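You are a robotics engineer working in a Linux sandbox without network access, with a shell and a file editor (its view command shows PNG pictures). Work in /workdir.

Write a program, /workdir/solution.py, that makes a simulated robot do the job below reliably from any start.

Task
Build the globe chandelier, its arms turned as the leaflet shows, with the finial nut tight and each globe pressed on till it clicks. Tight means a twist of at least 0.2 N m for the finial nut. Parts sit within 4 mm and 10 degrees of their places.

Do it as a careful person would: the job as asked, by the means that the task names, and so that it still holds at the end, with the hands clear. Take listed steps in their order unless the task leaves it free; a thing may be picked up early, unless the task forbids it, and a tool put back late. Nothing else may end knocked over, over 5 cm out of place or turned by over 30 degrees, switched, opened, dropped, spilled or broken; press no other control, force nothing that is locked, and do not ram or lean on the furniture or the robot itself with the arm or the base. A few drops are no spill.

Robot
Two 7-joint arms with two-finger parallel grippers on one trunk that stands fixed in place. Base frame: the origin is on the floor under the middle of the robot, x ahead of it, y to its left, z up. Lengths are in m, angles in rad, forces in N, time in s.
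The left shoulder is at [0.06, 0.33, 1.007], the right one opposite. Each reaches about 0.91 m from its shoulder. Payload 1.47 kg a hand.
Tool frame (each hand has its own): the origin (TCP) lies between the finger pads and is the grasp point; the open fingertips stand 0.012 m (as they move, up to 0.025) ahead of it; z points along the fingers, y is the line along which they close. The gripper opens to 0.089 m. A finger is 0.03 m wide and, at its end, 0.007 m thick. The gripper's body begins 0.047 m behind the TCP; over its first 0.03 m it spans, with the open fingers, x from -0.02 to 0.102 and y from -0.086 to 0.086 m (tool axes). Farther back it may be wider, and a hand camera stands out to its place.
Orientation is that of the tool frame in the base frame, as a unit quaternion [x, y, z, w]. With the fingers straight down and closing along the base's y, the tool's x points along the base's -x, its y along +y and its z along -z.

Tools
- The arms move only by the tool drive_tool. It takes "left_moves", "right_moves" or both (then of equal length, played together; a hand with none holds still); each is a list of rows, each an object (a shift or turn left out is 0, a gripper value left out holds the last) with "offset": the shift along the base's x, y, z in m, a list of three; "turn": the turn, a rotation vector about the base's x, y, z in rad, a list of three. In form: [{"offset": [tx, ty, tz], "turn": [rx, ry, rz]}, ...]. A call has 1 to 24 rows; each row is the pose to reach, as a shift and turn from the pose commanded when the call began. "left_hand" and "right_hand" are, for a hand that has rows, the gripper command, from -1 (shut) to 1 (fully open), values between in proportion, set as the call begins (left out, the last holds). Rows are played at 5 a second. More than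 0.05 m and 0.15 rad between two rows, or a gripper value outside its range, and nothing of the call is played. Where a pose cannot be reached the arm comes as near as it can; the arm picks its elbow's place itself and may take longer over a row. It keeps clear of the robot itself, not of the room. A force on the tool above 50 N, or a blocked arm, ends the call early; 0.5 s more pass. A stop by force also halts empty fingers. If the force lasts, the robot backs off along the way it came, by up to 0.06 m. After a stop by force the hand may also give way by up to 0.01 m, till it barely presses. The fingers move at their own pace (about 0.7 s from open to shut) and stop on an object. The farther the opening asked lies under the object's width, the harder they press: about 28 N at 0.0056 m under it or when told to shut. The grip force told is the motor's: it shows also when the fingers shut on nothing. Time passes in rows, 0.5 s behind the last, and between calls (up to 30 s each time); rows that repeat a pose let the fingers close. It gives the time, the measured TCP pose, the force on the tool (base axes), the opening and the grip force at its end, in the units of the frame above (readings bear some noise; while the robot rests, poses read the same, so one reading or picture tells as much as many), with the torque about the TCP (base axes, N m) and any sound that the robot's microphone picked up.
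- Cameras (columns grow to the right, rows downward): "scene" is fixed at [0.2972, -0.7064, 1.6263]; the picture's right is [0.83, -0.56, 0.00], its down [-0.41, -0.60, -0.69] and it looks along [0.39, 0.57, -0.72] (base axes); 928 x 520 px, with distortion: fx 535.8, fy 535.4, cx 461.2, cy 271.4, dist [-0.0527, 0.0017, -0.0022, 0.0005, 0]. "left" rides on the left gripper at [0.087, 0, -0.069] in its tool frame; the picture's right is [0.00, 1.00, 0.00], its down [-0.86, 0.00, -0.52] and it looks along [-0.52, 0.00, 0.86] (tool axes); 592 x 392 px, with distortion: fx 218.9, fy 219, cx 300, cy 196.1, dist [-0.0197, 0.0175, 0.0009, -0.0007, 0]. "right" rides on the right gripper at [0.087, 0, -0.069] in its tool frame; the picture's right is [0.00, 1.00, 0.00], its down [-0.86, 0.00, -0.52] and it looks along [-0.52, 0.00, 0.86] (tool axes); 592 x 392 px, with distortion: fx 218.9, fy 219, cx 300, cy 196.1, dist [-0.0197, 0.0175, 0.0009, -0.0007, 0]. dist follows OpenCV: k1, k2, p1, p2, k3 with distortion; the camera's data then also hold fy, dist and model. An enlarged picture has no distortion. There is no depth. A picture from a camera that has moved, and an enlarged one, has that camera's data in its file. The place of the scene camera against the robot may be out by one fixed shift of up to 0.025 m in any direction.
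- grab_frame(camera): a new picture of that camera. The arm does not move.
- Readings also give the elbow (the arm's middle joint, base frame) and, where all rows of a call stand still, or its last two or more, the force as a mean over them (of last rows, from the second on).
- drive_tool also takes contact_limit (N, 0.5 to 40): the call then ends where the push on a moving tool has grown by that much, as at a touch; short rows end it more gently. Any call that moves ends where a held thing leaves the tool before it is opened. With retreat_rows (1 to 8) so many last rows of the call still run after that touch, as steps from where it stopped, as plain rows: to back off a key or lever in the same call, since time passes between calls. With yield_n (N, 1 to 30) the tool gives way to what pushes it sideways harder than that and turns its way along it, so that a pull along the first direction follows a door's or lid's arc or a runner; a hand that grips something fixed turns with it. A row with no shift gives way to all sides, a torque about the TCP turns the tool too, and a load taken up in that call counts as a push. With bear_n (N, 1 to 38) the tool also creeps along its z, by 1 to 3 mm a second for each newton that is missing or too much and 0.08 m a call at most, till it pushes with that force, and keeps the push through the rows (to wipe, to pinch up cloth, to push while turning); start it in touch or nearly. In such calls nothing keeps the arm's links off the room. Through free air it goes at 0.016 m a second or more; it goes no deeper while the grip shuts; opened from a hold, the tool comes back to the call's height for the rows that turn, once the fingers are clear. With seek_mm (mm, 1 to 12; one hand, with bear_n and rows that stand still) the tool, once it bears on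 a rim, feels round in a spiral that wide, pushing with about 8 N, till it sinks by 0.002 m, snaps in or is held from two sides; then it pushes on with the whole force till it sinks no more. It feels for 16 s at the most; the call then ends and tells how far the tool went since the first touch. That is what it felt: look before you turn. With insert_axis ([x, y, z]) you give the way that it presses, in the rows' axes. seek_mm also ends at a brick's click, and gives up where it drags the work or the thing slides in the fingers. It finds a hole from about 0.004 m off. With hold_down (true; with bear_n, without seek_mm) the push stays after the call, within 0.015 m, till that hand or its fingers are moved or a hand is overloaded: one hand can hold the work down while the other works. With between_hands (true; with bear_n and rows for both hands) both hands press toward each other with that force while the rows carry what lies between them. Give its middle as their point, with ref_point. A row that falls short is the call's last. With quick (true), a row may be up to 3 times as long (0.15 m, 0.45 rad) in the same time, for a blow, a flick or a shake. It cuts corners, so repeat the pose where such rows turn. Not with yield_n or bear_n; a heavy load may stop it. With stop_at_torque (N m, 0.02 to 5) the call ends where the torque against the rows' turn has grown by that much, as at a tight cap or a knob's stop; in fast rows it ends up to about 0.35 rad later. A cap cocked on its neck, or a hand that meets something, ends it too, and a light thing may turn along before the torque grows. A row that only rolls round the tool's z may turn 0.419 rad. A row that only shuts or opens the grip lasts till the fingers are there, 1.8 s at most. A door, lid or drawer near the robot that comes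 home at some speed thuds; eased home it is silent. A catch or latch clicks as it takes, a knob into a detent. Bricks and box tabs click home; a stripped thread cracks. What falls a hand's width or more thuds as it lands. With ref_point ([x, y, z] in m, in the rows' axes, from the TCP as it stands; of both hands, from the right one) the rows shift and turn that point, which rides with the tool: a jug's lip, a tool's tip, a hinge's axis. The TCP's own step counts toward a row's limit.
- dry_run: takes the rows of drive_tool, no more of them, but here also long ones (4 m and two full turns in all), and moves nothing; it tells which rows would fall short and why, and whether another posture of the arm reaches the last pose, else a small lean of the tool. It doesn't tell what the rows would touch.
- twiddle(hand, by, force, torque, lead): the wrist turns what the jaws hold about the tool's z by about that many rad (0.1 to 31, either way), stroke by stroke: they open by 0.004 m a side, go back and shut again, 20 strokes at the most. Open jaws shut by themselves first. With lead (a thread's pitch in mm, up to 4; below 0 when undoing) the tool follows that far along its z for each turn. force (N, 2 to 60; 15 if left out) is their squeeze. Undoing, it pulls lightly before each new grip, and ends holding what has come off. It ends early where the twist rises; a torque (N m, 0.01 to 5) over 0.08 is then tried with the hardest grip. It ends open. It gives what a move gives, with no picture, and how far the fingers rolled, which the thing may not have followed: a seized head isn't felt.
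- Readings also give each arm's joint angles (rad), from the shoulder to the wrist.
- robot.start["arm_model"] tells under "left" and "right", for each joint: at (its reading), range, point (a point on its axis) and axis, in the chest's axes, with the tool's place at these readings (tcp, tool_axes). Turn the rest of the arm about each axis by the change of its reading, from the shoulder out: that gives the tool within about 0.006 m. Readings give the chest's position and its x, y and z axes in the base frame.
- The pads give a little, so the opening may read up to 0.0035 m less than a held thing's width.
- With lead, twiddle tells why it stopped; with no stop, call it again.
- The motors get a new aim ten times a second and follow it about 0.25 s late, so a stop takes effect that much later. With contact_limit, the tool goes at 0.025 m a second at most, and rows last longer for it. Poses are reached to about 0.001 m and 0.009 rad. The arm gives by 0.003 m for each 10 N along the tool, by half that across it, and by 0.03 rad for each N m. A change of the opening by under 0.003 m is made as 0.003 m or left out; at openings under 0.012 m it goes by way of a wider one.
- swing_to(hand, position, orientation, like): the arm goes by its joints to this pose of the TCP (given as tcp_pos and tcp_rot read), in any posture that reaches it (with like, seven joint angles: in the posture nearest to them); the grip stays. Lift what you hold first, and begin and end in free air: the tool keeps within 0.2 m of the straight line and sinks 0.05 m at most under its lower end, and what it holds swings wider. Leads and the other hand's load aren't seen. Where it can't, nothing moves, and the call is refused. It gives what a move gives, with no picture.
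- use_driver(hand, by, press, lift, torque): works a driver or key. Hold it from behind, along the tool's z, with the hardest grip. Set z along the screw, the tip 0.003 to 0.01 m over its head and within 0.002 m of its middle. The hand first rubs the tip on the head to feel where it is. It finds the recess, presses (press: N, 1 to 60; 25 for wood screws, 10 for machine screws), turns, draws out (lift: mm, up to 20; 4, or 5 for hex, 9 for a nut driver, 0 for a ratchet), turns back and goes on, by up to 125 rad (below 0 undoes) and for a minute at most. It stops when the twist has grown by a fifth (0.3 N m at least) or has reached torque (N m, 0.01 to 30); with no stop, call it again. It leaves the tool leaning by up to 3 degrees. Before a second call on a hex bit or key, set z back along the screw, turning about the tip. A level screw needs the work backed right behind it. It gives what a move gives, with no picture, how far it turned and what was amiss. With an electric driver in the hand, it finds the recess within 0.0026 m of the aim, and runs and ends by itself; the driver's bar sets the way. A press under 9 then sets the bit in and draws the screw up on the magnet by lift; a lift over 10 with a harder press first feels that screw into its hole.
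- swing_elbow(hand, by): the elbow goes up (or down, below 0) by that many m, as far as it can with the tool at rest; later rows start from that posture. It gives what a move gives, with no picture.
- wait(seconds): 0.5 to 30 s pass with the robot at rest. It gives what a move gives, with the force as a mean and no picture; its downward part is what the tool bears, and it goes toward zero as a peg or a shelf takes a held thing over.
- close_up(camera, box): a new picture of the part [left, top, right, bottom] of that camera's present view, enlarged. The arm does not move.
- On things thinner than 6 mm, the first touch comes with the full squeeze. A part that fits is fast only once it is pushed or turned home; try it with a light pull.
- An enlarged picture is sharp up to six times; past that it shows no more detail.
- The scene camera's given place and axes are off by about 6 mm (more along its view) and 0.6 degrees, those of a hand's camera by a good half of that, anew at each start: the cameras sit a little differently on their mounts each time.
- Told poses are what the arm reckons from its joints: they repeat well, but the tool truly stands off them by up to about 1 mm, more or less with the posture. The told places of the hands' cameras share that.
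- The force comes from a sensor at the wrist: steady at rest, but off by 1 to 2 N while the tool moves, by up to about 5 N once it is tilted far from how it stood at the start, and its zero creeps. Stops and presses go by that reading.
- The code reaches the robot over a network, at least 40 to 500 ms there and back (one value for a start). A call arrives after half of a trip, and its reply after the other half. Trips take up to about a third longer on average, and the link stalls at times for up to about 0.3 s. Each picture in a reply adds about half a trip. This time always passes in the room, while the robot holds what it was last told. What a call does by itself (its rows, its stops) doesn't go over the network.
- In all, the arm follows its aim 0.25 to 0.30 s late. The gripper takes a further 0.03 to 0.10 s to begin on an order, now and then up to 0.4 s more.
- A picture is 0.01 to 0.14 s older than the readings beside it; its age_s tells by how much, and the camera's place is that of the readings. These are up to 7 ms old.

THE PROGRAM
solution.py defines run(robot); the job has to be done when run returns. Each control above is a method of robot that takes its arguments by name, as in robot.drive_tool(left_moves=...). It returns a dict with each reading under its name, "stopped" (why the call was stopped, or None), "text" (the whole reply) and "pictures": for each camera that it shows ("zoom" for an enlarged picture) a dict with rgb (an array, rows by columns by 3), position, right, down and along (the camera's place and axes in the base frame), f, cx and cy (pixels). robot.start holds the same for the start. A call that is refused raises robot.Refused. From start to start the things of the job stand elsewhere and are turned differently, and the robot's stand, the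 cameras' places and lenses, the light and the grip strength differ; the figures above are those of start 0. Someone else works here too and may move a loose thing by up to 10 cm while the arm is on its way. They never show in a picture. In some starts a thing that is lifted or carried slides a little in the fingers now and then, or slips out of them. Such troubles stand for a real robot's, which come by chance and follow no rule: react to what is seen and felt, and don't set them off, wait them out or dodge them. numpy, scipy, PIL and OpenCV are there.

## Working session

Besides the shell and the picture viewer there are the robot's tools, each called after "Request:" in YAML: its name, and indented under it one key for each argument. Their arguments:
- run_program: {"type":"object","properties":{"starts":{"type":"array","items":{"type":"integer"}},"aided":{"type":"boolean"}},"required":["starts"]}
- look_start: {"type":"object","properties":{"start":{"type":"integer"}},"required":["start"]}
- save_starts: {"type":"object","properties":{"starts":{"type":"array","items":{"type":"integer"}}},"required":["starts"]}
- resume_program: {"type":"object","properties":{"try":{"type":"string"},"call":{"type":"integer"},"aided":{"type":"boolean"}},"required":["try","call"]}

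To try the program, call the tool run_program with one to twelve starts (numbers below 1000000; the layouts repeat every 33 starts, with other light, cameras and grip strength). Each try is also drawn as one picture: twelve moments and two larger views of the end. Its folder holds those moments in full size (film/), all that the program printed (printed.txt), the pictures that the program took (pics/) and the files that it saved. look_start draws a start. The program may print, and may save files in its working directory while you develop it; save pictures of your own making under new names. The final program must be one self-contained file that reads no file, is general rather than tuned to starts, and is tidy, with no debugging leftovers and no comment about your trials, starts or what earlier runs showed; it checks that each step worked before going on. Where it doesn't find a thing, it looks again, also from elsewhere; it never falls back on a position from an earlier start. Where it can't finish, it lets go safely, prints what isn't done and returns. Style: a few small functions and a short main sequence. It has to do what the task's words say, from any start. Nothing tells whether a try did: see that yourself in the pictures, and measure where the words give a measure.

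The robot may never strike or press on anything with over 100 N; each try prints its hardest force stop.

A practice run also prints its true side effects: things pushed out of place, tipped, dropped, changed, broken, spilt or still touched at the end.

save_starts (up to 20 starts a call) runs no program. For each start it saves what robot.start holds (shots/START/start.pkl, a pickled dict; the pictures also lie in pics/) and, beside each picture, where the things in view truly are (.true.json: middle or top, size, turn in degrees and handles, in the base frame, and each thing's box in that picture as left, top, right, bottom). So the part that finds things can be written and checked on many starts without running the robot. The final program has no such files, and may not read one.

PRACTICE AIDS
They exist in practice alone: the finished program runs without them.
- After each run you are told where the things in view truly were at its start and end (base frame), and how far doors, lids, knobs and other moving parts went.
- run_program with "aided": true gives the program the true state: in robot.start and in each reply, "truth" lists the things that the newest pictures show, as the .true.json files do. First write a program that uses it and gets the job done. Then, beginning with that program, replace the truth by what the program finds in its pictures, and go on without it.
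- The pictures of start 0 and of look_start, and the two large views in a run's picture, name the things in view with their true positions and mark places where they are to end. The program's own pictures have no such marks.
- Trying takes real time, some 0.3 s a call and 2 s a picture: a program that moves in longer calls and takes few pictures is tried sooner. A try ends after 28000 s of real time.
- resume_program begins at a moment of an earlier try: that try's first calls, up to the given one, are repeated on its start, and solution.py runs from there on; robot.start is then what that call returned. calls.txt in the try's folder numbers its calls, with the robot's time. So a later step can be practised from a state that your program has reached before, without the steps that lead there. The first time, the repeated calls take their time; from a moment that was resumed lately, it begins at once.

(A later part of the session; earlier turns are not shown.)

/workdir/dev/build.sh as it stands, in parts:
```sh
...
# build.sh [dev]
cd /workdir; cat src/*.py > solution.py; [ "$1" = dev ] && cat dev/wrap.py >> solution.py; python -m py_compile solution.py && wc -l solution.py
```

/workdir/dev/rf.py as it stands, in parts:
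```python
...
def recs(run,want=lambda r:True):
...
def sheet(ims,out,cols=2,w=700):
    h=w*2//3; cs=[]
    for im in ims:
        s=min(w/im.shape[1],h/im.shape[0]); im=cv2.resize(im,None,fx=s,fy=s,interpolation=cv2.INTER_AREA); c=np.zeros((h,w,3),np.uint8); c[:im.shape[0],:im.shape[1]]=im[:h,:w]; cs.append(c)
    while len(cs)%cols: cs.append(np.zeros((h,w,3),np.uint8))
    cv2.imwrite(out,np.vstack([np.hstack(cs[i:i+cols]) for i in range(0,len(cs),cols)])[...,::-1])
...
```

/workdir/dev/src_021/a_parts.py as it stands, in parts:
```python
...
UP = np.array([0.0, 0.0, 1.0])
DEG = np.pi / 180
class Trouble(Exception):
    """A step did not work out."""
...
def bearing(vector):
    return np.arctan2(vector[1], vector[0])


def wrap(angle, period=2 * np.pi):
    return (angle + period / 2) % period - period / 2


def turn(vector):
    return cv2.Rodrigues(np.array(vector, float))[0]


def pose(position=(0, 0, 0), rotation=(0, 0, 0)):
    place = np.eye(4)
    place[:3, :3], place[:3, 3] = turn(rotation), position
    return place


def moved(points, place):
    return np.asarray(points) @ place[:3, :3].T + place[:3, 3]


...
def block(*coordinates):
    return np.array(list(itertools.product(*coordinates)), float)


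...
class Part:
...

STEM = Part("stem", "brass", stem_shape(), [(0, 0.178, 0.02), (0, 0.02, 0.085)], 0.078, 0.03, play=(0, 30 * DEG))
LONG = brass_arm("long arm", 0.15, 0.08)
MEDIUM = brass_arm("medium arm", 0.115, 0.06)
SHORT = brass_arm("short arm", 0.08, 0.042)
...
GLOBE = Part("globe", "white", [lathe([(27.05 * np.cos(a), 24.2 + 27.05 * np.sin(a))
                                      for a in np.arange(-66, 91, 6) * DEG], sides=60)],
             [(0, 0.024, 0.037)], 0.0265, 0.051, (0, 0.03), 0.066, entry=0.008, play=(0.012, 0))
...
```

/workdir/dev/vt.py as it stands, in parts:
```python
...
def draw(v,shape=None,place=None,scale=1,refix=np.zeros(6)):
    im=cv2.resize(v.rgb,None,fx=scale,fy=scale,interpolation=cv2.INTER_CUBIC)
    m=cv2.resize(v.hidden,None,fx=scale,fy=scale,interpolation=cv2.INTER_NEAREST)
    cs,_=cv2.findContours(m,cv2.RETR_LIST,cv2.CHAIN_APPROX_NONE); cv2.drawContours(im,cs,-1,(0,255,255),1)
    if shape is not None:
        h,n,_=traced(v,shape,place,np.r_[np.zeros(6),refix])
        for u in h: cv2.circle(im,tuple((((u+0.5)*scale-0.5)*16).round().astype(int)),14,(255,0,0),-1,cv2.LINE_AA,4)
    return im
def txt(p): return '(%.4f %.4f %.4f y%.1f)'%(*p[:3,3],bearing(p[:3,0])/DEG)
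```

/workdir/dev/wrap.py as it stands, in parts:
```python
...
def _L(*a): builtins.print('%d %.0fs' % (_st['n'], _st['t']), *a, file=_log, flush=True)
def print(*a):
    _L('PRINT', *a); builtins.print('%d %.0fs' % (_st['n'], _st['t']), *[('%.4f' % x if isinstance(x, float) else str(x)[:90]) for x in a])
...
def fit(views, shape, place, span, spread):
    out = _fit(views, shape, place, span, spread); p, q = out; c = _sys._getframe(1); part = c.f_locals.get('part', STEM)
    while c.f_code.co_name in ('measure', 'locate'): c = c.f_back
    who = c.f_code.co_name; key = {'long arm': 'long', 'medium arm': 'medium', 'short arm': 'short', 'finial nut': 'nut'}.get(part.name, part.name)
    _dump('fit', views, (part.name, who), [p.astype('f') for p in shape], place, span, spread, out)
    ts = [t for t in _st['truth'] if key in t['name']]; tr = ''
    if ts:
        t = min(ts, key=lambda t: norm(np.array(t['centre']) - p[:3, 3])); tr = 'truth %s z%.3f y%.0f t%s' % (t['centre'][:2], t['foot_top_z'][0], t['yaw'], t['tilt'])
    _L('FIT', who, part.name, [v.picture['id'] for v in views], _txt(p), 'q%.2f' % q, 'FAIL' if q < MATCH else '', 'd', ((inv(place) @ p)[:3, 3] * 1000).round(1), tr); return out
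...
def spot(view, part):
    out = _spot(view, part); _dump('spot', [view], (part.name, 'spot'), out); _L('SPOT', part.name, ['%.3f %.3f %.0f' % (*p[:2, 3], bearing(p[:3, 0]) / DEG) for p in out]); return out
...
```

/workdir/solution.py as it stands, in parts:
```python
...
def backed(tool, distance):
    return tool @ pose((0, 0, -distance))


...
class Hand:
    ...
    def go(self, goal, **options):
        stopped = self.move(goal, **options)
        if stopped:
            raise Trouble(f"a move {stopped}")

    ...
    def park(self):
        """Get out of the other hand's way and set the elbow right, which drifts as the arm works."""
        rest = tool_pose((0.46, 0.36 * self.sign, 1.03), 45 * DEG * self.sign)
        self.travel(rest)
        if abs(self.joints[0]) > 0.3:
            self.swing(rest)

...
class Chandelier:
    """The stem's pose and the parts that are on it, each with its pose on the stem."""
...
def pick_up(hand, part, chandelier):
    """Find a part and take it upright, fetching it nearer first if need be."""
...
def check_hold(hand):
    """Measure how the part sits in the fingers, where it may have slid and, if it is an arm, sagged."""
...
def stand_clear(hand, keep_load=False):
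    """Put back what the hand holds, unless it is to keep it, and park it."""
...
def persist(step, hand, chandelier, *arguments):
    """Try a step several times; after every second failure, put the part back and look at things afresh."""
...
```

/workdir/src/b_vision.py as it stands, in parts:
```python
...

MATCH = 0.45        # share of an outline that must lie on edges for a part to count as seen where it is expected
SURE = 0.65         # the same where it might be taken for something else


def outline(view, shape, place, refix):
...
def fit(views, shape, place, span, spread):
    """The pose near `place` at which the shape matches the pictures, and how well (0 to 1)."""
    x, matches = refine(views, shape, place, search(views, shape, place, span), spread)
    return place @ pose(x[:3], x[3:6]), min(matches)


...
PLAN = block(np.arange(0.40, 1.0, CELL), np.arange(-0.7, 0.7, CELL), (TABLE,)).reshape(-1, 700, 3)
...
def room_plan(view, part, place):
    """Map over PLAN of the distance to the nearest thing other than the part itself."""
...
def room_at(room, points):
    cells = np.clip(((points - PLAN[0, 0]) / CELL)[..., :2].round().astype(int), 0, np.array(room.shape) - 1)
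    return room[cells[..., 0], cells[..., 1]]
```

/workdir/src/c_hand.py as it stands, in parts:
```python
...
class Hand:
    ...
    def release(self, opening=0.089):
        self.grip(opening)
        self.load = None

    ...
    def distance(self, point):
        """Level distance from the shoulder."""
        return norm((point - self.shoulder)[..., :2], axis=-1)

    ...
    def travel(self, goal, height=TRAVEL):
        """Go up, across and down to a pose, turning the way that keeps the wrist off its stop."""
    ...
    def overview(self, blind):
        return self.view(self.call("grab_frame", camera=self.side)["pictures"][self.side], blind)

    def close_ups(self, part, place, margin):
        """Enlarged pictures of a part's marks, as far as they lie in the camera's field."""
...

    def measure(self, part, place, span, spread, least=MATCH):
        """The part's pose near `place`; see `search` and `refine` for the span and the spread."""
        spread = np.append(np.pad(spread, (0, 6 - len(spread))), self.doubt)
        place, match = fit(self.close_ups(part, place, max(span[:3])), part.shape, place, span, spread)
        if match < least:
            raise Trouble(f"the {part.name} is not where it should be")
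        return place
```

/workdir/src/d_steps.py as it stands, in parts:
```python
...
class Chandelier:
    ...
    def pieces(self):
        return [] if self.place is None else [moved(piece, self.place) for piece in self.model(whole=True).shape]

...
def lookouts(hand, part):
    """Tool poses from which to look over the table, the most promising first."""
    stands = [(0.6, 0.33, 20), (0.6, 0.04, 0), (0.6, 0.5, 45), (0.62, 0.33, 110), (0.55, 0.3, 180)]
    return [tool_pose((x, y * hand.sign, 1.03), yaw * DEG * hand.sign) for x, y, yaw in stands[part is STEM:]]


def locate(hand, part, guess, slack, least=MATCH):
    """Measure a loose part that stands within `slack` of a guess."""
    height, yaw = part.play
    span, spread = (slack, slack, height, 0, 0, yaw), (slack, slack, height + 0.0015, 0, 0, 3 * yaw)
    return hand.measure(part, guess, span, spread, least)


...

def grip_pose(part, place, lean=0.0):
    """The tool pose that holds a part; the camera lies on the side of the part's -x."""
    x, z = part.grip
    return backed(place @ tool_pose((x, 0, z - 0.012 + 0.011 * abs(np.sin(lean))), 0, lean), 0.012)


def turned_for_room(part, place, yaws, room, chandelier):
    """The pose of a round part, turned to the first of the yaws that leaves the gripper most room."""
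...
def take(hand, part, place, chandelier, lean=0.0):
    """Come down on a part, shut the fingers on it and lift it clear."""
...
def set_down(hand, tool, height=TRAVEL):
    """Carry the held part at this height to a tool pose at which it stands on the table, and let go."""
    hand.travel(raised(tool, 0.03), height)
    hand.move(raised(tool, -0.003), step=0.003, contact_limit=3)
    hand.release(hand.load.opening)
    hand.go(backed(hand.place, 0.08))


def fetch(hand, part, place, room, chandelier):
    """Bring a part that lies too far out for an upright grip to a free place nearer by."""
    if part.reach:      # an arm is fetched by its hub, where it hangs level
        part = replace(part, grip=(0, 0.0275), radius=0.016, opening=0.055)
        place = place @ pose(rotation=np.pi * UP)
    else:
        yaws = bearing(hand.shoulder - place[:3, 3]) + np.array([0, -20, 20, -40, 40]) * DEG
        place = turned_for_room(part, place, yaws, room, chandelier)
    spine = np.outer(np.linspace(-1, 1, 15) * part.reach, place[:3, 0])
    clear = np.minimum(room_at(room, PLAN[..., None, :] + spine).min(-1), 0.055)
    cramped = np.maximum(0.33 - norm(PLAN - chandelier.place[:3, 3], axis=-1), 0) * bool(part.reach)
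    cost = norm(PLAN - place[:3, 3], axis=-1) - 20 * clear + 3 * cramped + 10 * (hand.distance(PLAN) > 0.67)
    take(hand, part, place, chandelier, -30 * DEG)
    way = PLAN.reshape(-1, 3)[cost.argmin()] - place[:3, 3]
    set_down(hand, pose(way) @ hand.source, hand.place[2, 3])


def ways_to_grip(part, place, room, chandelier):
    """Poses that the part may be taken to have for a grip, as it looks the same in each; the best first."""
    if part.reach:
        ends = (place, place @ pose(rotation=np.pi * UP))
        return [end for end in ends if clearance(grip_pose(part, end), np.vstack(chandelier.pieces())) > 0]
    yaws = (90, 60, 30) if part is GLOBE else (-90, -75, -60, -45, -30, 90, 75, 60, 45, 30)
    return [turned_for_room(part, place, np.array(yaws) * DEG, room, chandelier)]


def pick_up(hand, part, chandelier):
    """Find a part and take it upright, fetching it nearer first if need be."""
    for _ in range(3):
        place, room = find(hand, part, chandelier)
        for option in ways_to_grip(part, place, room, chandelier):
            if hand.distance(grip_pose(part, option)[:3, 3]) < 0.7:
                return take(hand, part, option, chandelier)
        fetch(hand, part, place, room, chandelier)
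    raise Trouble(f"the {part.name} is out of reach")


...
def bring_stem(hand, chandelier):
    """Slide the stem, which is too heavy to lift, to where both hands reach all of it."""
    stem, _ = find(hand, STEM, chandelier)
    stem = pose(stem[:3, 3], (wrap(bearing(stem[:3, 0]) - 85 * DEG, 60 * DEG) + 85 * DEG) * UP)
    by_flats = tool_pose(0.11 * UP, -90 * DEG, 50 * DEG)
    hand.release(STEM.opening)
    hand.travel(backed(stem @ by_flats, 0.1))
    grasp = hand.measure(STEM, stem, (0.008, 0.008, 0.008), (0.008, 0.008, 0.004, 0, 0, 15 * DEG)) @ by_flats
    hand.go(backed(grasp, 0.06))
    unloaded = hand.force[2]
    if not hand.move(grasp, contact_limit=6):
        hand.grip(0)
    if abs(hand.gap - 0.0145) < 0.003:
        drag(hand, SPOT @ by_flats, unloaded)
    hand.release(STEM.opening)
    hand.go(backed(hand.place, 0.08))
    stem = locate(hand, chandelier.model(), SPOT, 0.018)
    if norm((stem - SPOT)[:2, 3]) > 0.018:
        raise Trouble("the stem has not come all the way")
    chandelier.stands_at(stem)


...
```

View /tmp/o.png

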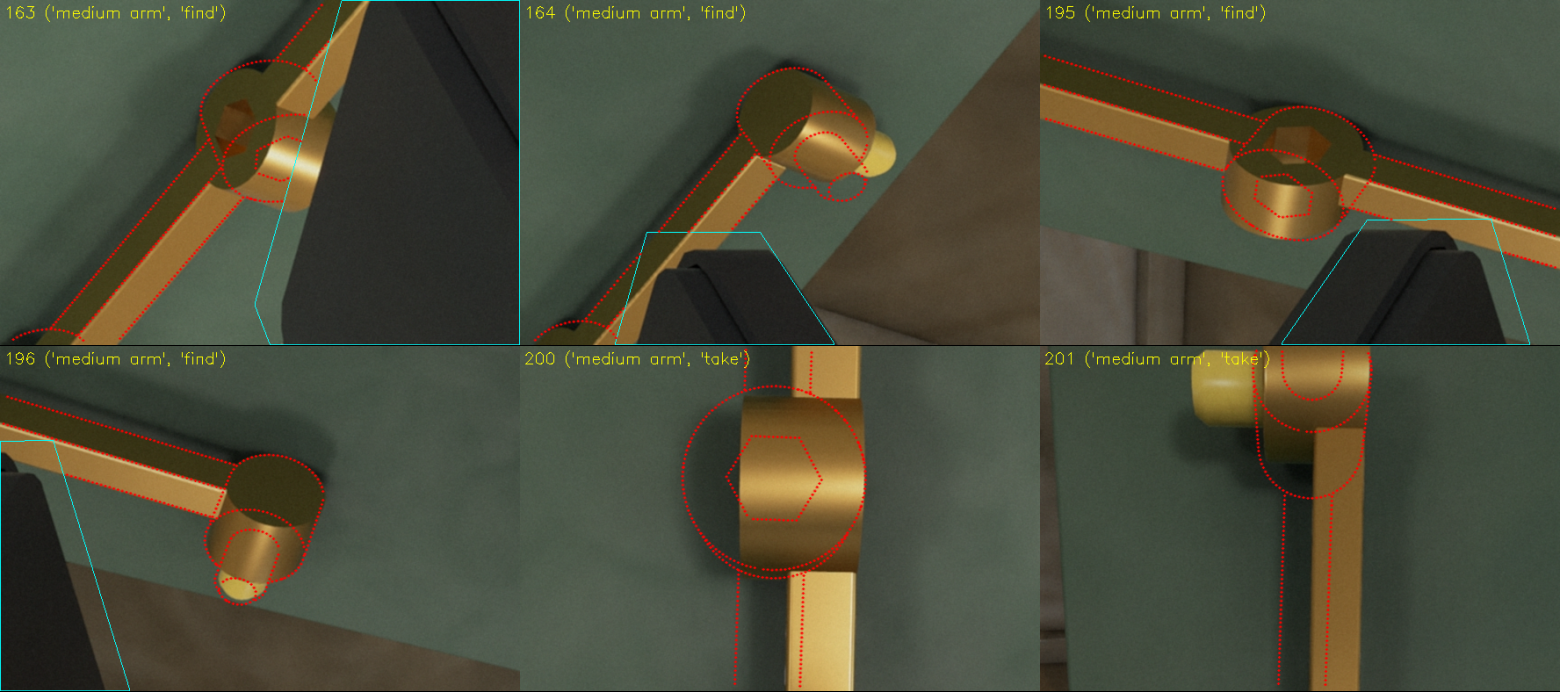

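```bash
cd /workdir; cp -r src dev/src_023; python - <<'EOF'
def sub(f,a,b):
    s=open(f).read(); assert s.count(a)==1,(f,a,s.count(a)); open(f,'w').write(s.replace(a,b))
sub('src/a_parts.py','''STEM = Part("stem"''','''def lying(arm, roll):
    """An arm that lies rolled about its bar by so many degrees, as it is gripped by its hub."""
    middle, radius, grip = {0: (0.01, 0.016, 0.0275), 90: (0.016, 0.01, 0.04), 180: (0.031, 0.016, 0.048)}[abs(roll)]
    lie = pose(middle * UP, (roll * DEG, 0, 0)) @ pose(-0.01 * UP)
    return replace(arm, shape=[moved(piece, lie) for piece in arm.shape], radius=radius, height=2 * middle,
                   grip=(0, grip), opening=2 * radius + 0.008)


STEM = Part("stem"''')
EOF
cd dev; cat > t_lie.py <<'EOF'
from rf import *
import re
runs=sorted(os.path.basename(d) for p in sys.argv[1:] for d in glob.glob('/workdir/runs/'+p))
A={'long arm':LONG,'medium arm':MEDIUM,'short arm':SHORT}; rows=[]
for run in runs:
    tr={}
    for l in open('/workdir/runs/%s/log.txt'%run):
        m=re.match(r'\d+ \d+s FIT find \w+ arm \[(\d+).*truth \[([-\d.]+), ([-\d.]+)\] z[\d.]+ y([-\d]+) t(\d+)',l)
        if m: tr[int(m.group(1))]=np.array(m.groups()[1:],float)
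    seen=set()
    for r in recs(run,lambda r:r['kind']=='fit' and r['name'][1]=='find' and 'arm' in r['name'][0] and r['ids']):
        shape,place,span,spread,(p0,q0)=r['rest']; t=tr.get(r['ids'][0])
        key=(r['name'][0],tuple((place[:2,3]/.01).round()),tuple((np.array(r['views'][0].picture['position'])/.02).round()))
        if t is None or key in seen: continue
        seen.add(key)
        fs=[fit(r['views'],lying(A[r['name'][0]],k).shape,place,span,spread) for k in (0,90,-90,180)]
        b=int(np.argmax([f[1] for f in fs])); near=norm(place[:2,3]-t[:2])
        rows.append((run,r['ids'][0],r['name'][0],t[3],near,[round(f[1],2) for f in fs],b,norm(fs[b][0][:2,3]-t[:2])))
pickle.dump(rows,open('/tmp/lie.pkl','wb'))
up=[r for r in rows if r[3]==0 and r[4]<.022]
print('upright n',len(up),'min q',min(r[5][0] for r in up)); 
for r in sorted(up,key=lambda r:r[5][0]-max(r[5][1:]))[:6]: print('  ',r[:3],r[5])
print('false guesses'); 
for r in sorted([r for r in rows if r[4]>.04],key=lambda r:-max(r[5]))[:6]: print('  ',r[:4],r[5])
print('fallen')
for r in rows:
    if r[3]>0 and r[4]<.04: print('  ',r[:4],'%.3f'%r[4],r[5],'err %.3f'%r[7])
EOF
time python t_lie.py '020*' '023*' '019*' 2>&1 | sed 's/np.float64//g' | cut -c1-150
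```

```text
upright n 102 min q 0.65
   ('023_start77', 72, 'long arm') [(0.78), (0.53), (0.49), (0.67)]
   ('020_start1', 113, 'short arm') [(0.65), (0.4), (0.48), (0.48)]
   ('023_start81', 65, 'long arm') [(0.79), (0.49), (0.5), (0.61)]
   ('019_start43', 186, 'short arm') [(0.8), (0.44), (0.53), (0.59)]
   ('019_start48', 64, 'long arm') [(0.9), (0.47), (0.49), (0.69)]
   ('019_start44', 66, 'long arm') [(0.93), (0.5), (0.47), (0.71)]
false guesses
   ('023_start84', 181, 'medium arm', (90.0)) [(0.42), (0.49), (0.65), (0.3)]
   ('023_start84', 274, 'medium arm', (90.0)) [(0.37), (0.48), (0.64), (0.3)]
   ('020_start1', 117, 'medium arm', (77.0)) [(0.56), (0.48), (0.55), (0.45)]
   ('023_start84', 191, 'medium arm', (90.0)) [(0.45), (0.32), (0.54), (0.39)]
   ('023_start84', 356, 'medium arm', (90.0)) [(0.34), (0.29), (0.48), (0.31)]
   ('023_start84', 169, 'medium arm', (90.0)) [(0.29), (0.35), (0.45), (0.3)]
fallen
   ('020_start0', 112, 'medium arm', (90.0)) 0.031 [(0.22), (0.33), (0.27), (0.32)] err 0.035
   ('020_start0', 122, 'medium arm', (90.0)) 0.009 [(0.58), (0.48), (0.9), (0.33)] err 0.009
   ('020_start0', 147, 'medium arm', (90.0)) 0.010 [(0.55), (0.45), (0.91), (0.33)] err 0.009
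   ('020_start11', 117, 'medium arm', (90.0)) 0.030 [(0.05), (0.08), (0.06), (0.11)] err 0.031
   ('020_start11', 127, 'medium arm', (90.0)) 0.019 [(0.44), (0.61), (0.42), (0.54)] err 0.014
   ('020_start11', 154, 'medium arm', (90.0)) 0.018 [(0.5), (0.6), (0.41), (0.47)] err 0.014
   ('020_start4', 117, 'medium arm', (8.0)) 0.022 [(0.04), (0.01), (0.01), (0.0)] err 0.011
   ('020_start4', 139, 'medium arm', (8.0)) 0.014 [(0.51), (0.47), (0.55), (0.46)] err 0.010
   ('020_start7', 125, 'medium arm', (90.0)) 0.010 [(0.59), (0.62), (0.57), (0.46)] err 0.009
   ('020_start8', 139, 'medium arm', (180.0)) 0.029 [(0.13), (0.26), (0.26), (0.12)] err 0.021
   ('020_start8', 153, 'medium arm', (180.0)) 0.017 [(0.26), (0.61), (0.42), (0.87)] err 0.002
   ('020_start8', 179, 'medium arm', (180.0)) 0.025 [(0.49), (0.23), (0.36), (0.87)] err 0.001
   ('020_start8', 209, 'medium arm', (180.0)) 0.015 [(0.25), (0.53), (0.34), (0.89)] err 0.002
   ('020_start9', 115, 'medium arm', (10.0)) 0.014 [(0.63), (0.68), (0.44), (0.45)] err 0.014
   ('023_start84', 163, 'medium arm', (90.0)) 0.012 [(0.59), (0.45), (0.82), (0.47)] err 0.010
   ('023_start84', 187, 'medium arm', (90.0)) 0.018 [(0.53), (0.61), (0.87), (0.51)] err 0.011
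   ('023_start84', 195, 'medium arm', (90.0)) 0.009 [(0.73), (0.52), (0.92), (0.46)] err 0.011
   ('023_start84', 236, 'medium arm', (90.0)) 0.009 [(0.55), (0.62), (0.84), (0.56)] err 0.010
   ('023_start84', 382, 'medium arm', (90.0)) 0.009 [(0.75), (0.51), (0.92), (0.45)] err 0.011
real	2m24.152s
user	2m28.267s
sys	0m6.249s
```

```bash
cd /workdir/dev; cat > t_lie2.py <<'EOF'
from rf import *
ims=[]
for run,i in (('020_start11',127),('020_start7',125),('020_start9',115)):
    r=next(recs(run,lambda r:r['kind']=='fit' and r['ids'][:1]==[i])); shape,place,span,spread,_=r['rest']
    fs=[(fit(r['views'],lying(MEDIUM,k).shape,place,span,spread),k) for k in (0,90,-90,180)]
    (p,q),k=max(fs,key=lambda f:f[0][1]); print(run,txt(place),txt(p),q,k)
    ims+=[draw(v,lying(MEDIUM,k).shape,p) for v in r['views']]
sheet(ims,'/tmp/o.png',2,520)
EOF
python t_lie2.py
```

```text
020_start11 (0.6760 0.2140 0.7400 y0.0) (0.6644 0.2116 0.7405 y1.9) 0.6071428571428571 90
020_start7 (0.6780 0.1280 0.7400 y-21.0) (0.6739 0.1301 0.7399 y-19.9) 0.6228070175438597 90
020_start9 (0.7580 0.2440 0.7400 y36.0) (0.7583 0.2471 0.7411 y37.4) 0.68 90
```

View /tmp/o.png

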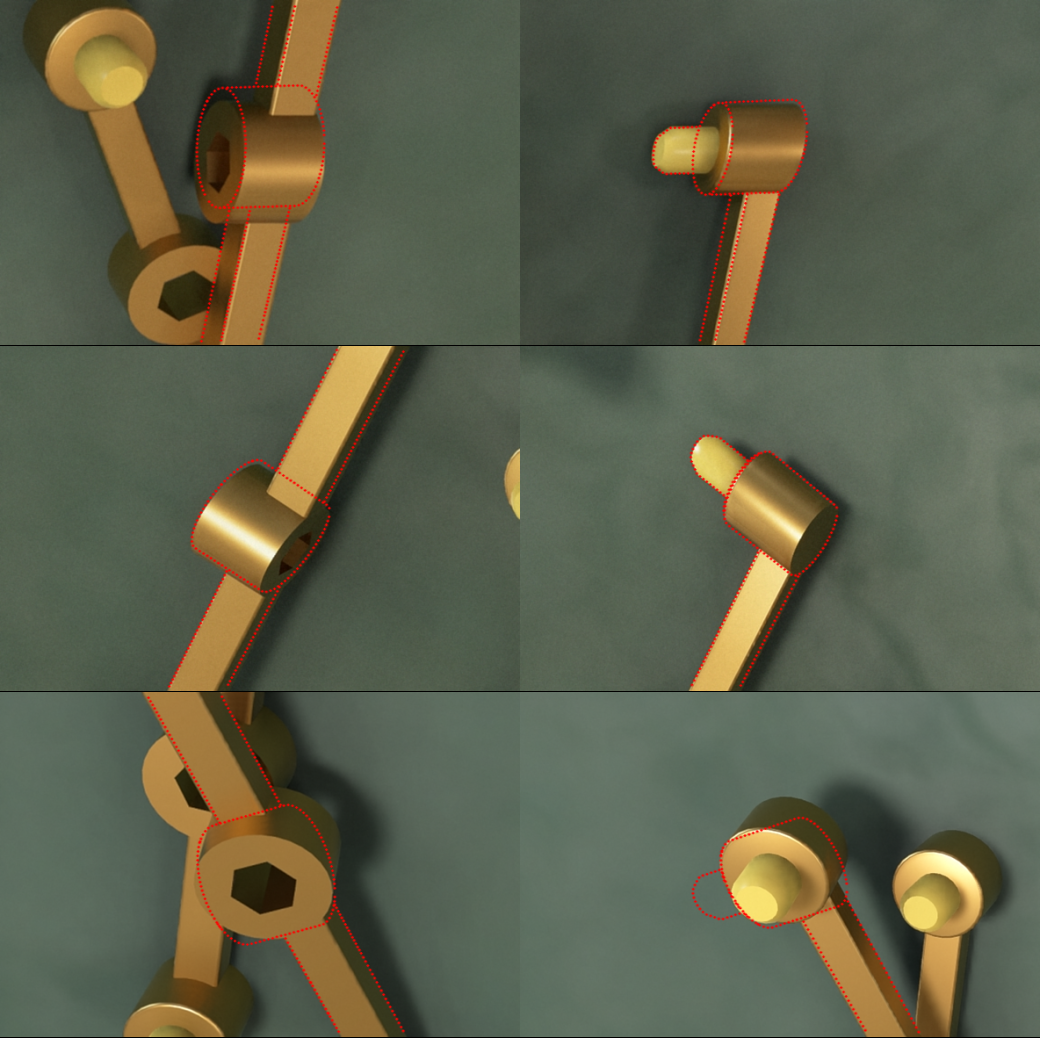

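```bash
cd /workdir; python - <<'EOF'
def sub(f,a,b):
    s=open(f).read(); assert s.count(a)==1,(f,a,s.count(a)); open(f,'w').write(s.replace(a,b))
A,B,C,D='src/a_parts.py','src/b_vision.py','src/c_hand.py','src/d_steps.py'
sub(A,'''def lying(arm, roll):
    """An arm that lies rolled about its bar by so many degrees, as it is gripped by its hub."""
    middle, radius, grip = {0: (0.01, 0.016, 0.0275), 90: (0.016, 0.01, 0.04), 180: (0.031, 0.016, 0.048)}[abs(roll)]
    lie = pose(middle * UP, (roll * DEG, 0, 0)) @ pose(-0.01 * UP)
    return replace(arm, shape=[moved(piece, lie) for piece in arm.shape], radius=radius, height=2 * middle,
                   grip=(0, grip), opening=2 * radius + 0.008)
''','''def lying(part, roll):
    """A part as it is fetched.  An arm, which may lie rolled about its bar (degrees), is held by its hub."""
    if not part.reach:
        return part
    middle, radius, grip = {0: (0.01, 0.016, 0.0275), 90: (0.016, 0.01, 0.04), 180: (0.031, 0.016, 0.048)}[abs(roll)]
    lie = pose(middle * UP, (roll * DEG, 0, 0)) @ pose(-0.01 * UP)
    return replace(part, shape=[moved(piece, lie) for piece in part.shape], radius=radius, height=2 * middle,
                   grip=(0, grip), opening=2 * radius + 0.008)
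''')
sub(B,'''MATCH = 0.45        # share of an outline that must lie on edges for a part to count as seen where it is expected
SURE = 0.65         # the same where it might be taken for something else
''','''MATCH = 0.45        # share of an outline that must lie on edges for a part to count as seen where it is expected
LIKELY = 0.58       # the same for the best of all that is found in a search
SURE = 0.75         # the same for ending the search early
''')
sub(C,'''    def measure(self, part, place, span, spread, least=MATCH):
        """The part's pose near `place`; see `search` and `refine` for the span and the spread."""
        spread = np.append(np.pad(spread, (0, 6 - len(spread))), self.doubt)
        place, match = fit(self.close_ups(part, place, max(span[:3])), part.shape, place, span, spread)
        if match < least:
''','''    def fits(self, parts, place, span, spread):
        """Pose and match of each of some similar parts near `place`; for span and spread see `fit`."""
        views = self.close_ups(parts[0], place, max(span[:3]))
        spread = np.append(np.pad(spread, (0, 6 - len(spread))), self.doubt)
        return [fit(views, part.shape, place, span, spread) for part in parts]

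    def measure(self, part, place, span, spread):
        place, match = self.fits([part], place, span, spread)[0]
        if match < MATCH:
''')
sub(B,'''    """The pose near `place` at which the shape matches the pictures, and how well (0 to 1)."""
''','''    """The pose near `place` at which the shape matches best, and how well (0 to 1); see `search` and `refine`."""
''')
s=open(D).read()
i,j=s.index('def locate('),s.index('def grip_pose(')
s=s[:i]+'''def leeway(part, slack):
    """The span and the spread for fitting a part that stands within `slack` of a guess."""
    height, yaw = part.play
    return (slack, slack, height, 0, 0, yaw), (slack, slack, height + 0.0015, 0, 0, 3 * yaw)


def locate(hand, part, guess, slack):
    return hand.measure(part, guess, *leeway(part, slack))


def sightings(hand, part, chandelier):
    """Look about for a loose part.  Yields match, pose, roll and overview for each thing that may be it."""
    rolls = (0, 90, -90, 180) if part.reach else (0,)
    for lookout in lookouts(hand, part):
        hand.travel(lookout)
        view = hand.overview(chandelier.pieces())
        guesses = spot(view, part)
        if part is GLOBE:       # first those that the finished arms would overhang
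            guesses.sort(key=lambda guess: norm((guess - chandelier.place)[:2, 3]))
        for guess in guesses:
            places, matches = zip(*hand.fits([lying(part, roll) for roll in rolls], guess, *leeway(part, 0.018)))
            best = np.argmax(matches)
            yield matches[best], places[best], rolls[best], view


def find(hand, part, chandelier):
    """A loose part's pose, its roll (see `lying`) and a map of the room round it."""
    found, best = None, LIKELY
    hand.release()
    for match, place, roll, view in sightings(hand, part, chandelier):
        if match > best:
            found, best = (place, roll, room_plan(view, lying(part, roll), place)), match
        if best > SURE:
            break
    if found is None:
        raise Trouble(f"the {part.name} is nowhere to be seen")
    return found


'''+s[j:]
i,j=s.index('def fetch('),s.index('def ways_to_grip(')
s=s[:i]+'''def way_to_room(hand, place, points, room, chandelier):
    """The shift from a place to one within reach where the points that go with it have room."""
    spots = PLAN[..., None, :] + (points - place[:3, 3]) * (1, 1, 0)
    clear = np.minimum(room_at(room, spots).min(-1), 0.055)
    cramped = np.maximum(0.32 - norm(spots - chandelier.place[:3, 3], axis=-1).min(-1), 0) * (len(points) > 1)
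    cost = norm(PLAN - place[:3, 3], axis=-1) - 20 * clear + 3 * cramped + 10 * (hand.distance(PLAN) > 0.67)
    return PLAN.reshape(-1, 3)[cost.argmin()] - place[:3, 3]


def fetch(hand, part, place, roll, room, chandelier):
    """Bring a part to a free place within reach of an upright grip.

    An arm that has fallen over is set down leaning, so that it tips back by a quarter turn.
    """
    if part.reach:
        part, place = lying(part, -roll), place @ pose(rotation=np.pi * UP)
        points = moved(block(np.linspace(-1, 1, 15) * part.reach, (0,), (0,)), place)
    else:
        yaws = bearing(hand.shoulder - place[:3, 3]) + np.array([0, -20, 20, -40, 40]) * DEG
        place, points = turned_for_room(part, place, yaws, room, chandelier), place[None, :3, 3]
    take(hand, part, place, chandelier, -30 * DEG)
    middle = hand.hold @ pose(part.height / 2 * UP)
    tool = hand.source @ middle @ pose(rotation=(np.sign(roll) * 45 * DEG, 0, 0)) @ inv(middle)
    if roll:        # the gripper's body then comes close to the table
        points = np.vstack([points, moved([(0, 0, -0.08), (0, 0, -0.16)], tool)])
    set_down(hand, pose(way_to_room(hand, place, points, room, chandelier)) @ tool, hand.place[2, 3])


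'''+s[j:]
open(D,'w').write(s)
sub(D,'''    """Find a part and take it upright, fetching it nearer first if need be."""
    for _ in range(3):
        place, room = find(hand, part, chandelier)
        for option in ways_to_grip(part, place, room, chandelier):
            if hand.distance(grip_pose(part, option)[:3, 3]) < 0.7:
                return take(hand, part, option, chandelier)
        fetch(hand, part, place, room, chandelier)
''','''    """Find a part and take it upright, fetching it first if it lies far out or has fallen over."""
    for _ in range(4):
        place, roll, room = find(hand, part, chandelier)
        for option in ways_to_grip(part, place, room, chandelier):
            if not roll and hand.distance(grip_pose(part, option)[:3, 3]) < 0.7:
                return take(hand, part, option, chandelier)
        fetch(hand, part, place, roll, room, chandelier)
''')
sub(D,'''    stem, _ = find(hand, STEM, chandelier)''','''    stem = find(hand, STEM, chandelier)[0]''')
# wrapper
sub('dev/wrap.py',"part = c.f_locals.get('part', STEM)\n    while c.f_code.co_name in ('measure', 'locate'): c = c.f_back",
 "part = c.f_locals.get('part', STEM)\n    if 'parts' in c.f_locals: part = c.f_locals['parts'][0]\n    while c.f_code.co_name in ('measure', 'locate', 'fits', '<listcomp>'): c = c.f_back")
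sub('dev/wrap.py',"who = c.f_code.co_name;","who = c.f_code.co_name.replace('sightings', 'find');")
EOF
awk 'length>118' src/*.py; python --version; dev/build.sh dev
```

```text
Python 3.13.15
1096 solution.py
```

```bash
cd /workdir; cat > dev/e11.py <<'EOF'


# ---- experiment: let arms fall on their side and take them again
def run(robot):
    left, right, chandelier = Hand(robot, "left"), Hand(robot, "right"), Chandelier()
    for hand in (right, left):
        hand.park()
    persist(bring_stem, left, chandelier)
    persist(calibrate, left, chandelier)
    rng = np.random.default_rng(int(robot.start['pictures']['left']['rgb'].sum()))

    def get(part):
        for attempt in range(4):
            try:
                pick_up(left, part, chandelier); check_hold(left); _L('EXP taken', part.name, attempt); return True
            except Trouble as t:
                _L('EXP failed', part.name, attempt, t)
                with suppress(Trouble): stand_clear(left)

    def show(part, what):
        left.release(); left.travel(lookouts(left, MEDIUM)[0]); left.overview([])
        _L('EXP', what, [(t['name'][:5], t['centre'], t['yaw'], t['tilt']) for t in _st['truth'] if part.name[:4] in t['name']])

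    for part, rounds in ((MEDIUM, 2), (SHORT, 1), (LONG, 1)):
        if not get(part): return show(part, 'lost')
        for k in range(rounds):
            side = rng.choice([-1, 1])
            at = pose((rng.uniform(.66, .74), rng.uniform(.5, .53) if part is MEDIUM else left.source[1, 3] + .02 * side, 0.83), rng.uniform(-15, 15) * DEG * UP)
            with suppress(Trouble):
                left.travel(at @ pose(rotation=(side * 68 * DEG, 0, 0)) @ inv(left.hold), 0.9)
                left.release(0.03); left.go(backed(left.place, 0.06))
            show(part, 'dropped')
            if not get(part): return show(part, 'lost')
        stand_clear(left)
    print('done')
EOF
cat src/*.py dev/e11.py dev/wrap.py > solution.py; python -m py_compile solution.py
```

```text
(no output)
```

Request:
run_program:
  starts: [0,1,4,7,9,11]
  aided: true

```text
start 0: the program ran to its end; ended at 593 s after 314 calls; force stops 0; side effects: none; picture: runs/024_start0/film.png
truly, at the start (base frame, m): chandelier stem middle [0.739, 0.041, 0.835], turned -73.0 degrees; long brass arm middle [0.69, 0.315, 0.76], turned -2.0 degrees; spacer sleeve middle [0.576, -0.455, 0.755], turned -101.0 degrees; medium brass arm middle [0.728, 0.425, 0.76], turned 7.0 degrees; spacer sleeve middle [0.71, -0.396, 0.755], turned -92.0 degrees; short brass arm middle [0.673, 0.242, 0.76], turned 8.0 degrees; opal globe middle [0.569, -0.25, 0.775], turned -90.0 degrees; opal globe middle [0.654, -0.25, 0.775], turned -90.0 degrees; opal globe middle [0.739, -0.25, 0.775], turned -90.0 degrees; opal globe middle [0.569, -0.335, 0.775], turned -90.0 degrees; opal globe middle [0.654, -0.335, 0.775], turned -90.0 degrees; opal globe middle [0.739, -0.335, 0.775],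 turned -90.0 degrees; finial nut middle [0.758, -0.461, 0.753], turned -103.0 degrees
truly, at the end (base frame, m): chandelier stem middle [0.572, -0.051, 0.835], turned -80.0 degrees; long brass arm middle [0.69, 0.391, 0.76], turned -7.0 degrees; spacer sleeve middle [0.576, -0.455, 0.755], turned -101.0 degrees; medium brass arm middle [0.674, 0.547, 0.76], turned 1.0 degrees; spacer sleeve middle [0.71, -0.396, 0.755], turned -92.0 degrees; short brass arm middle [0.645, 0.161, 0.76], turned -88.0 degrees; opal globe middle [0.569, -0.25, 0.775], turned -90.0 degrees; opal globe middle [0.654, -0.25, 0.775], turned -90.0 degrees; opal globe middle [0.739, -0.25, 0.775], turned -90.0 degrees; opal globe middle [0.569, -0.335, 0.775], turned -90.0 degrees; opal globe middle [0.654, -0.335, 0.775], turned -90.0 degrees; opal globe middle [0.739, -0.335, 0.775], turned -90.0 degrees; finial nut middle [0.758, -0.461, 0.753], turned -103.0 degrees
314 593s done

start 1: the program ran to its end; ended at 497 s after 330 calls; force stops 0; side effects: none; picture: runs/024_start1/film.png
truly, at the start (base frame, m): chandelier stem middle [0.674, -0.006, 0.835], turned -57.0 degrees; long brass arm middle [0.706, 0.303, 0.76], turned -5.0 degrees; spacer sleeve middle [0.586, -0.406, 0.755], turned -86.0 degrees; medium brass arm middle [0.686, 0.415, 0.76], turned -11.0 degrees; spacer sleeve middle [0.651, -0.431, 0.755], turned -60.0 degrees; short brass arm middle [0.696, 0.204, 0.76], turned -3.0 degrees; opal globe middle [0.569, -0.25, 0.775], turned -90.0 degrees; opal globe middle [0.654, -0.25, 0.775], turned -90.0 degrees; opal globe middle [0.739, -0.25, 0.775], turned -90.0 degrees; opal globe middle [0.569, -0.335, 0.775], turned -90.0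 degrees; opal globe middle [0.654, -0.335, 0.775], turned -90.0 degrees; opal globe middle [0.739, -0.337, 0.775], turned -87.0 degrees; finial nut middle [0.726, -0.423, 0.753], turned -87.0 degrees
truly, at the end (base frame, m): chandelier stem middle [0.571, -0.049, 0.835], turned -20.0 degrees; long brass arm middle [0.674, 0.266, 0.76], turned 12.0 degrees; spacer sleeve middle [0.586, -0.406, 0.755], turned -86.0 degrees; medium brass arm middle [0.723, 0.452, 0.76], turned -2.0 degrees; spacer sleeve middle [0.651, -0.431, 0.755], turned -60.0 degrees; short brass arm middle [0.716, 0.166, 0.76], turned 30.0 degrees; opal globe middle [0.569, -0.25, 0.775], turned -90.0 degrees; opal globe middle [0.654, -0.25, 0.775], turned -90.0 degrees; opal globe middle [0.739, -0.25, 0.775], turned -90.0 degrees; opal globe middle [0.569, -0.335, 0.775], turned -90.0 degrees; opal globe middle [0.654, -0.335, 0.775], turned -90.0 degrees; opal globe middle [0.739, -0.337, 0.775], turned -87.0 degrees; finial nut middle [0.726, -0.423, 0.753], turned -87.0 degrees
330 497s done

start 4: the program ran to its end; ended at 434 s after 283 calls; force stops 0; side effects: none; picture: runs/024_start4/film.png
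truly, at the start (base frame, m): chandelier stem middle [0.694, 0.026, 0.835], turned -72.0 degrees; long brass arm middle [0.752, 0.324, 0.76], turned -1.0 degrees; spacer sleeve middle [0.571, -0.409, 0.755], turned -77.0 degrees; medium brass arm middle [0.656, 0.418, 0.76], turned 16.0 degrees; spacer sleeve middle [0.645, -0.401, 0.755], turned -95.0 degrees; short brass arm middle [0.763, 0.199, 0.76], turned 14.0 degrees; opal globe middle [0.569, -0.25, 0.775], turned -90.0 degrees; opal globe middle [0.654, -0.249, 0.775], turned -97.0 degrees; opal globe middle [0.739, -0.25, 0.775], turned -90.0 degrees; opal globe middle [0.569, -0.335, 0.775], turned -90.0 degrees; opal globe middle [0.654, -0.335, 0.775], turned -90.0 degrees; opal globe middle [0.739, -0.335, 0.775], turned -90.0 degrees; finial nut middle [0.727, -0.427, 0.753], turned -67.0 degrees
truly, at the end (base frame, m): chandelier stem middle [0.577, -0.051, 0.835], turned -80.0 degrees; long brass arm middle [0.692, 0.306, 0.76], turned -6.0 degrees; spacer sleeve middle [0.571, -0.409, 0.755], turned -77.0 degrees; medium brass arm middle [0.7, 0.518, 0.76], turned 20.0 degrees; spacer sleeve middle [0.645, -0.401, 0.755], turned -95.0 degrees; short brass arm middle [0.707, 0.245, 0.76], turned 21.0 degrees; opal globe middle [0.569, -0.25, 0.775], turned -90.0 degrees; opal globe middle [0.654, -0.249, 0.775], turned -97.0 degrees; opal globe middle [0.739, -0.25, 0.775], turned -90.0 degrees; opal globe middle [0.569, -0.335, 0.775], turned -90.0 degrees; opal globe middle [0.654, -0.335, 0.775], turned -90.0 degrees; opal globe middle [0.739, -0.335, 0.775], turned -90.0 degrees; finial nut middle [0.727, -0.427, 0.753], turned -67.0 degrees
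283 434s done

start 7: the program ran to its end; ended at 423 s after 293 calls; force stops 0; side effects: none; picture: runs/024_start7/film.png
truly, at the start (base frame, m): chandelier stem middle [0.7, 0.038, 0.835], turned -102.0 degrees; long brass arm middle [0.697, 0.312, 0.76], turned 4.0 degrees; spacer sleeve middle [0.582, -0.442, 0.755], turned -81.0 degrees; medium brass arm middle [0.661, 0.413, 0.76], turned -12.0 degrees; spacer sleeve middle [0.665, -0.412, 0.755], turned -59.0 degrees; short brass arm middle [0.707, 0.227, 0.76], turned 12.0 degrees; opal globe middle [0.569, -0.25, 0.775], turned -90.0 degrees; opal globe middle [0.654, -0.25, 0.775], turned -90.0 degrees; opal globe middle [0.739, -0.25, 0.775], turned -90.0 degrees; opal globe middle [0.569, -0.335, 0.775], turned -90.0 degrees; opal globe middle [0.654, -0.335, 0.775], turned -90.0 degrees; opal globe middle [0.739, -0.335, 0.775], turned -90.0 degrees; finial nut middle [0.738, -0.427, 0.753], turned -117.0 degrees
truly, at the end (base frame, m): chandelier stem middle [0.571, -0.052, 0.835], turned -80.0 degrees; long brass arm middle [0.721, 0.373, 0.76], turned 6.0 degrees; spacer sleeve middle [0.582, -0.442, 0.755], turned -81.0 degrees; medium brass arm middle [0.617, 0.471, 0.76], turned 3.0 degrees; spacer sleeve middle [0.665, -0.412, 0.755], turned -59.0 degrees; short brass arm middle [0.68, 0.14, 0.76], turned 1.0 degrees; opal globe middle [0.569, -0.25, 0.775], turned -90.0 degrees; opal globe middle [0.654, -0.25, 0.775], turned -90.0 degrees; opal globe middle [0.739, -0.25, 0.775], turned -90.0 degrees; opal globe middle [0.569, -0.335, 0.775], turned -90.0 degrees; opal globe middle [0.654, -0.335, 0.775], turned -90.0 degrees; opal globe middle [0.739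, -0.335, 0.775], turned -90.0 degrees; finial nut middle [0.738, -0.427, 0.753], turned -117.0 degrees
293 423s done

start 9: the program ran to its end; ended at 506 s after 301 calls; force stops 0; side effects: none; picture: runs/024_start9/film.png
truly, at the start (base frame, m): chandelier stem middle [0.682, 0.025, 0.835], turned -83.0 degrees; long brass arm middle [0.699, 0.305, 0.76], turned 5.0 degrees; spacer sleeve middle [0.567, -0.441, 0.755], turned -61.0 degrees; medium brass arm middle [0.641, 0.409, 0.76], turned 3.0 degrees; spacer sleeve middle [0.715, -0.439, 0.755], turned -66.0 degrees; short brass arm middle [0.734, 0.228, 0.76], turned 4.0 degrees; opal globe middle [0.569, -0.25, 0.775], turned -90.0 degrees; opal globe middle [0.654, -0.25, 0.775], turned -90.0 degrees; opal globe middle [0.739, -0.25, 0.775], turned -90.0 degrees; opal globe middle [0.569, -0.335, 0.775], turned -90.0 degrees; opal globe middle [0.654, -0.335, 0.775], turned -90.0 degrees; opal globe middle [0.739, -0.335, 0.775], turned -90.0 degrees; finial nut middle [0.77, -0.443, 0.753], turned -79.0 degrees
truly, at the end (base frame, m): chandelier stem middle [0.567, -0.052, 0.835], turned -80.0 degrees; long brass arm middle [0.727, 0.334, 0.76], turned -13.0 degrees; spacer sleeve middle [0.567, -0.441, 0.755], turned -61.0 degrees; medium brass arm middle [0.666, 0.449, 0.76], turned -20.0 degrees; spacer sleeve middle [0.715, -0.439, 0.755], turned -66.0 degrees; short brass arm middle [0.7, 0.214, 0.76], turned 25.0 degrees; opal globe middle [0.569, -0.25, 0.775], turned -90.0 degrees; opal globe middle [0.654, -0.25, 0.775], turned -90.0 degrees; opal globe middle [0.739, -0.25, 0.775], turned -90.0 degrees; opal globe middle [0.569, -0.335, 0.775],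 turned -90.0 degrees; opal globe middle [0.654, -0.335, 0.775], turned -90.0 degrees; opal globe middle [0.739, -0.335, 0.775], turned -90.0 degrees; finial nut middle [0.77, -0.443, 0.753], turned -79.0 degrees
301 506s done

start 11: the program ran to its end; ended at 700 s after 530 calls; force stops 0; side effects: none; picture: runs/024_start11/film.png
truly, at the start (base frame, m): chandelier stem middle [0.731, 0.024, 0.835], turned -114.0 degrees; long brass arm middle [0.664, 0.327, 0.76], turned 1.0 degrees; spacer sleeve middle [0.562, -0.464, 0.755], turned -70.0 degrees; medium brass arm middle [0.676, 0.395, 0.76], turned -3.0 degrees; spacer sleeve middle [0.771, -0.405, 0.755], turned -84.0 degrees; short brass arm middle [0.707, 0.209, 0.76], turned 13.0 degrees; opal globe middle [0.569, -0.25, 0.775], turned -90.0 degrees; opal globe middle [0.654, -0.25, 0.775], turned -90.0 degrees; opal globe middle [0.739, -0.25, 0.775], turned -90.0 degrees; opal globe middle [0.569, -0.335, 0.775], turned -90.0 degrees; opal globe middle [0.654, -0.335, 0.775], turned -90.0 degrees; opal globe middle [0.739, -0.335, 0.775], turned -90.0 degrees; finial nut middle [0.695, -0.407, 0.753], turned -88.0 degrees
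truly, at the end (base frame, m): chandelier stem middle [0.566, -0.051, 0.835], turned -80.0 degrees; long brass arm middle [0.692, 0.331, 0.76], turned -2.0 degrees; spacer sleeve middle [0.562, -0.464, 0.755], turned -70.0 degrees; medium brass arm middle [0.684, 0.518, 0.76], turned -28.0 degrees; spacer sleeve middle [0.771, -0.405, 0.755], turned -84.0 degrees; short brass arm middle [0.637, 0.189, 0.76], turned -15.0 degrees; opal globe middle [0.569, -0.25, 0.775], turned -90.0 degrees; opal globe middle [0.654, -0.25, 0.775], turned -90.0 degrees; opal globe middle [0.739, -0.25, 0.775], turned -90.0 degrees; opal globe middle [0.569, -0.335, 0.775], turned -90.0 degrees; opal globe middle [0.654, -0.335, 0.775], turned -90.0 degrees; opal globe middle [0.739, -0.335, 0.775], turned -90.0 degrees; finial nut middle [0.695, -0.407, 0.753], turned -88.0 degrees
530 700s done
```

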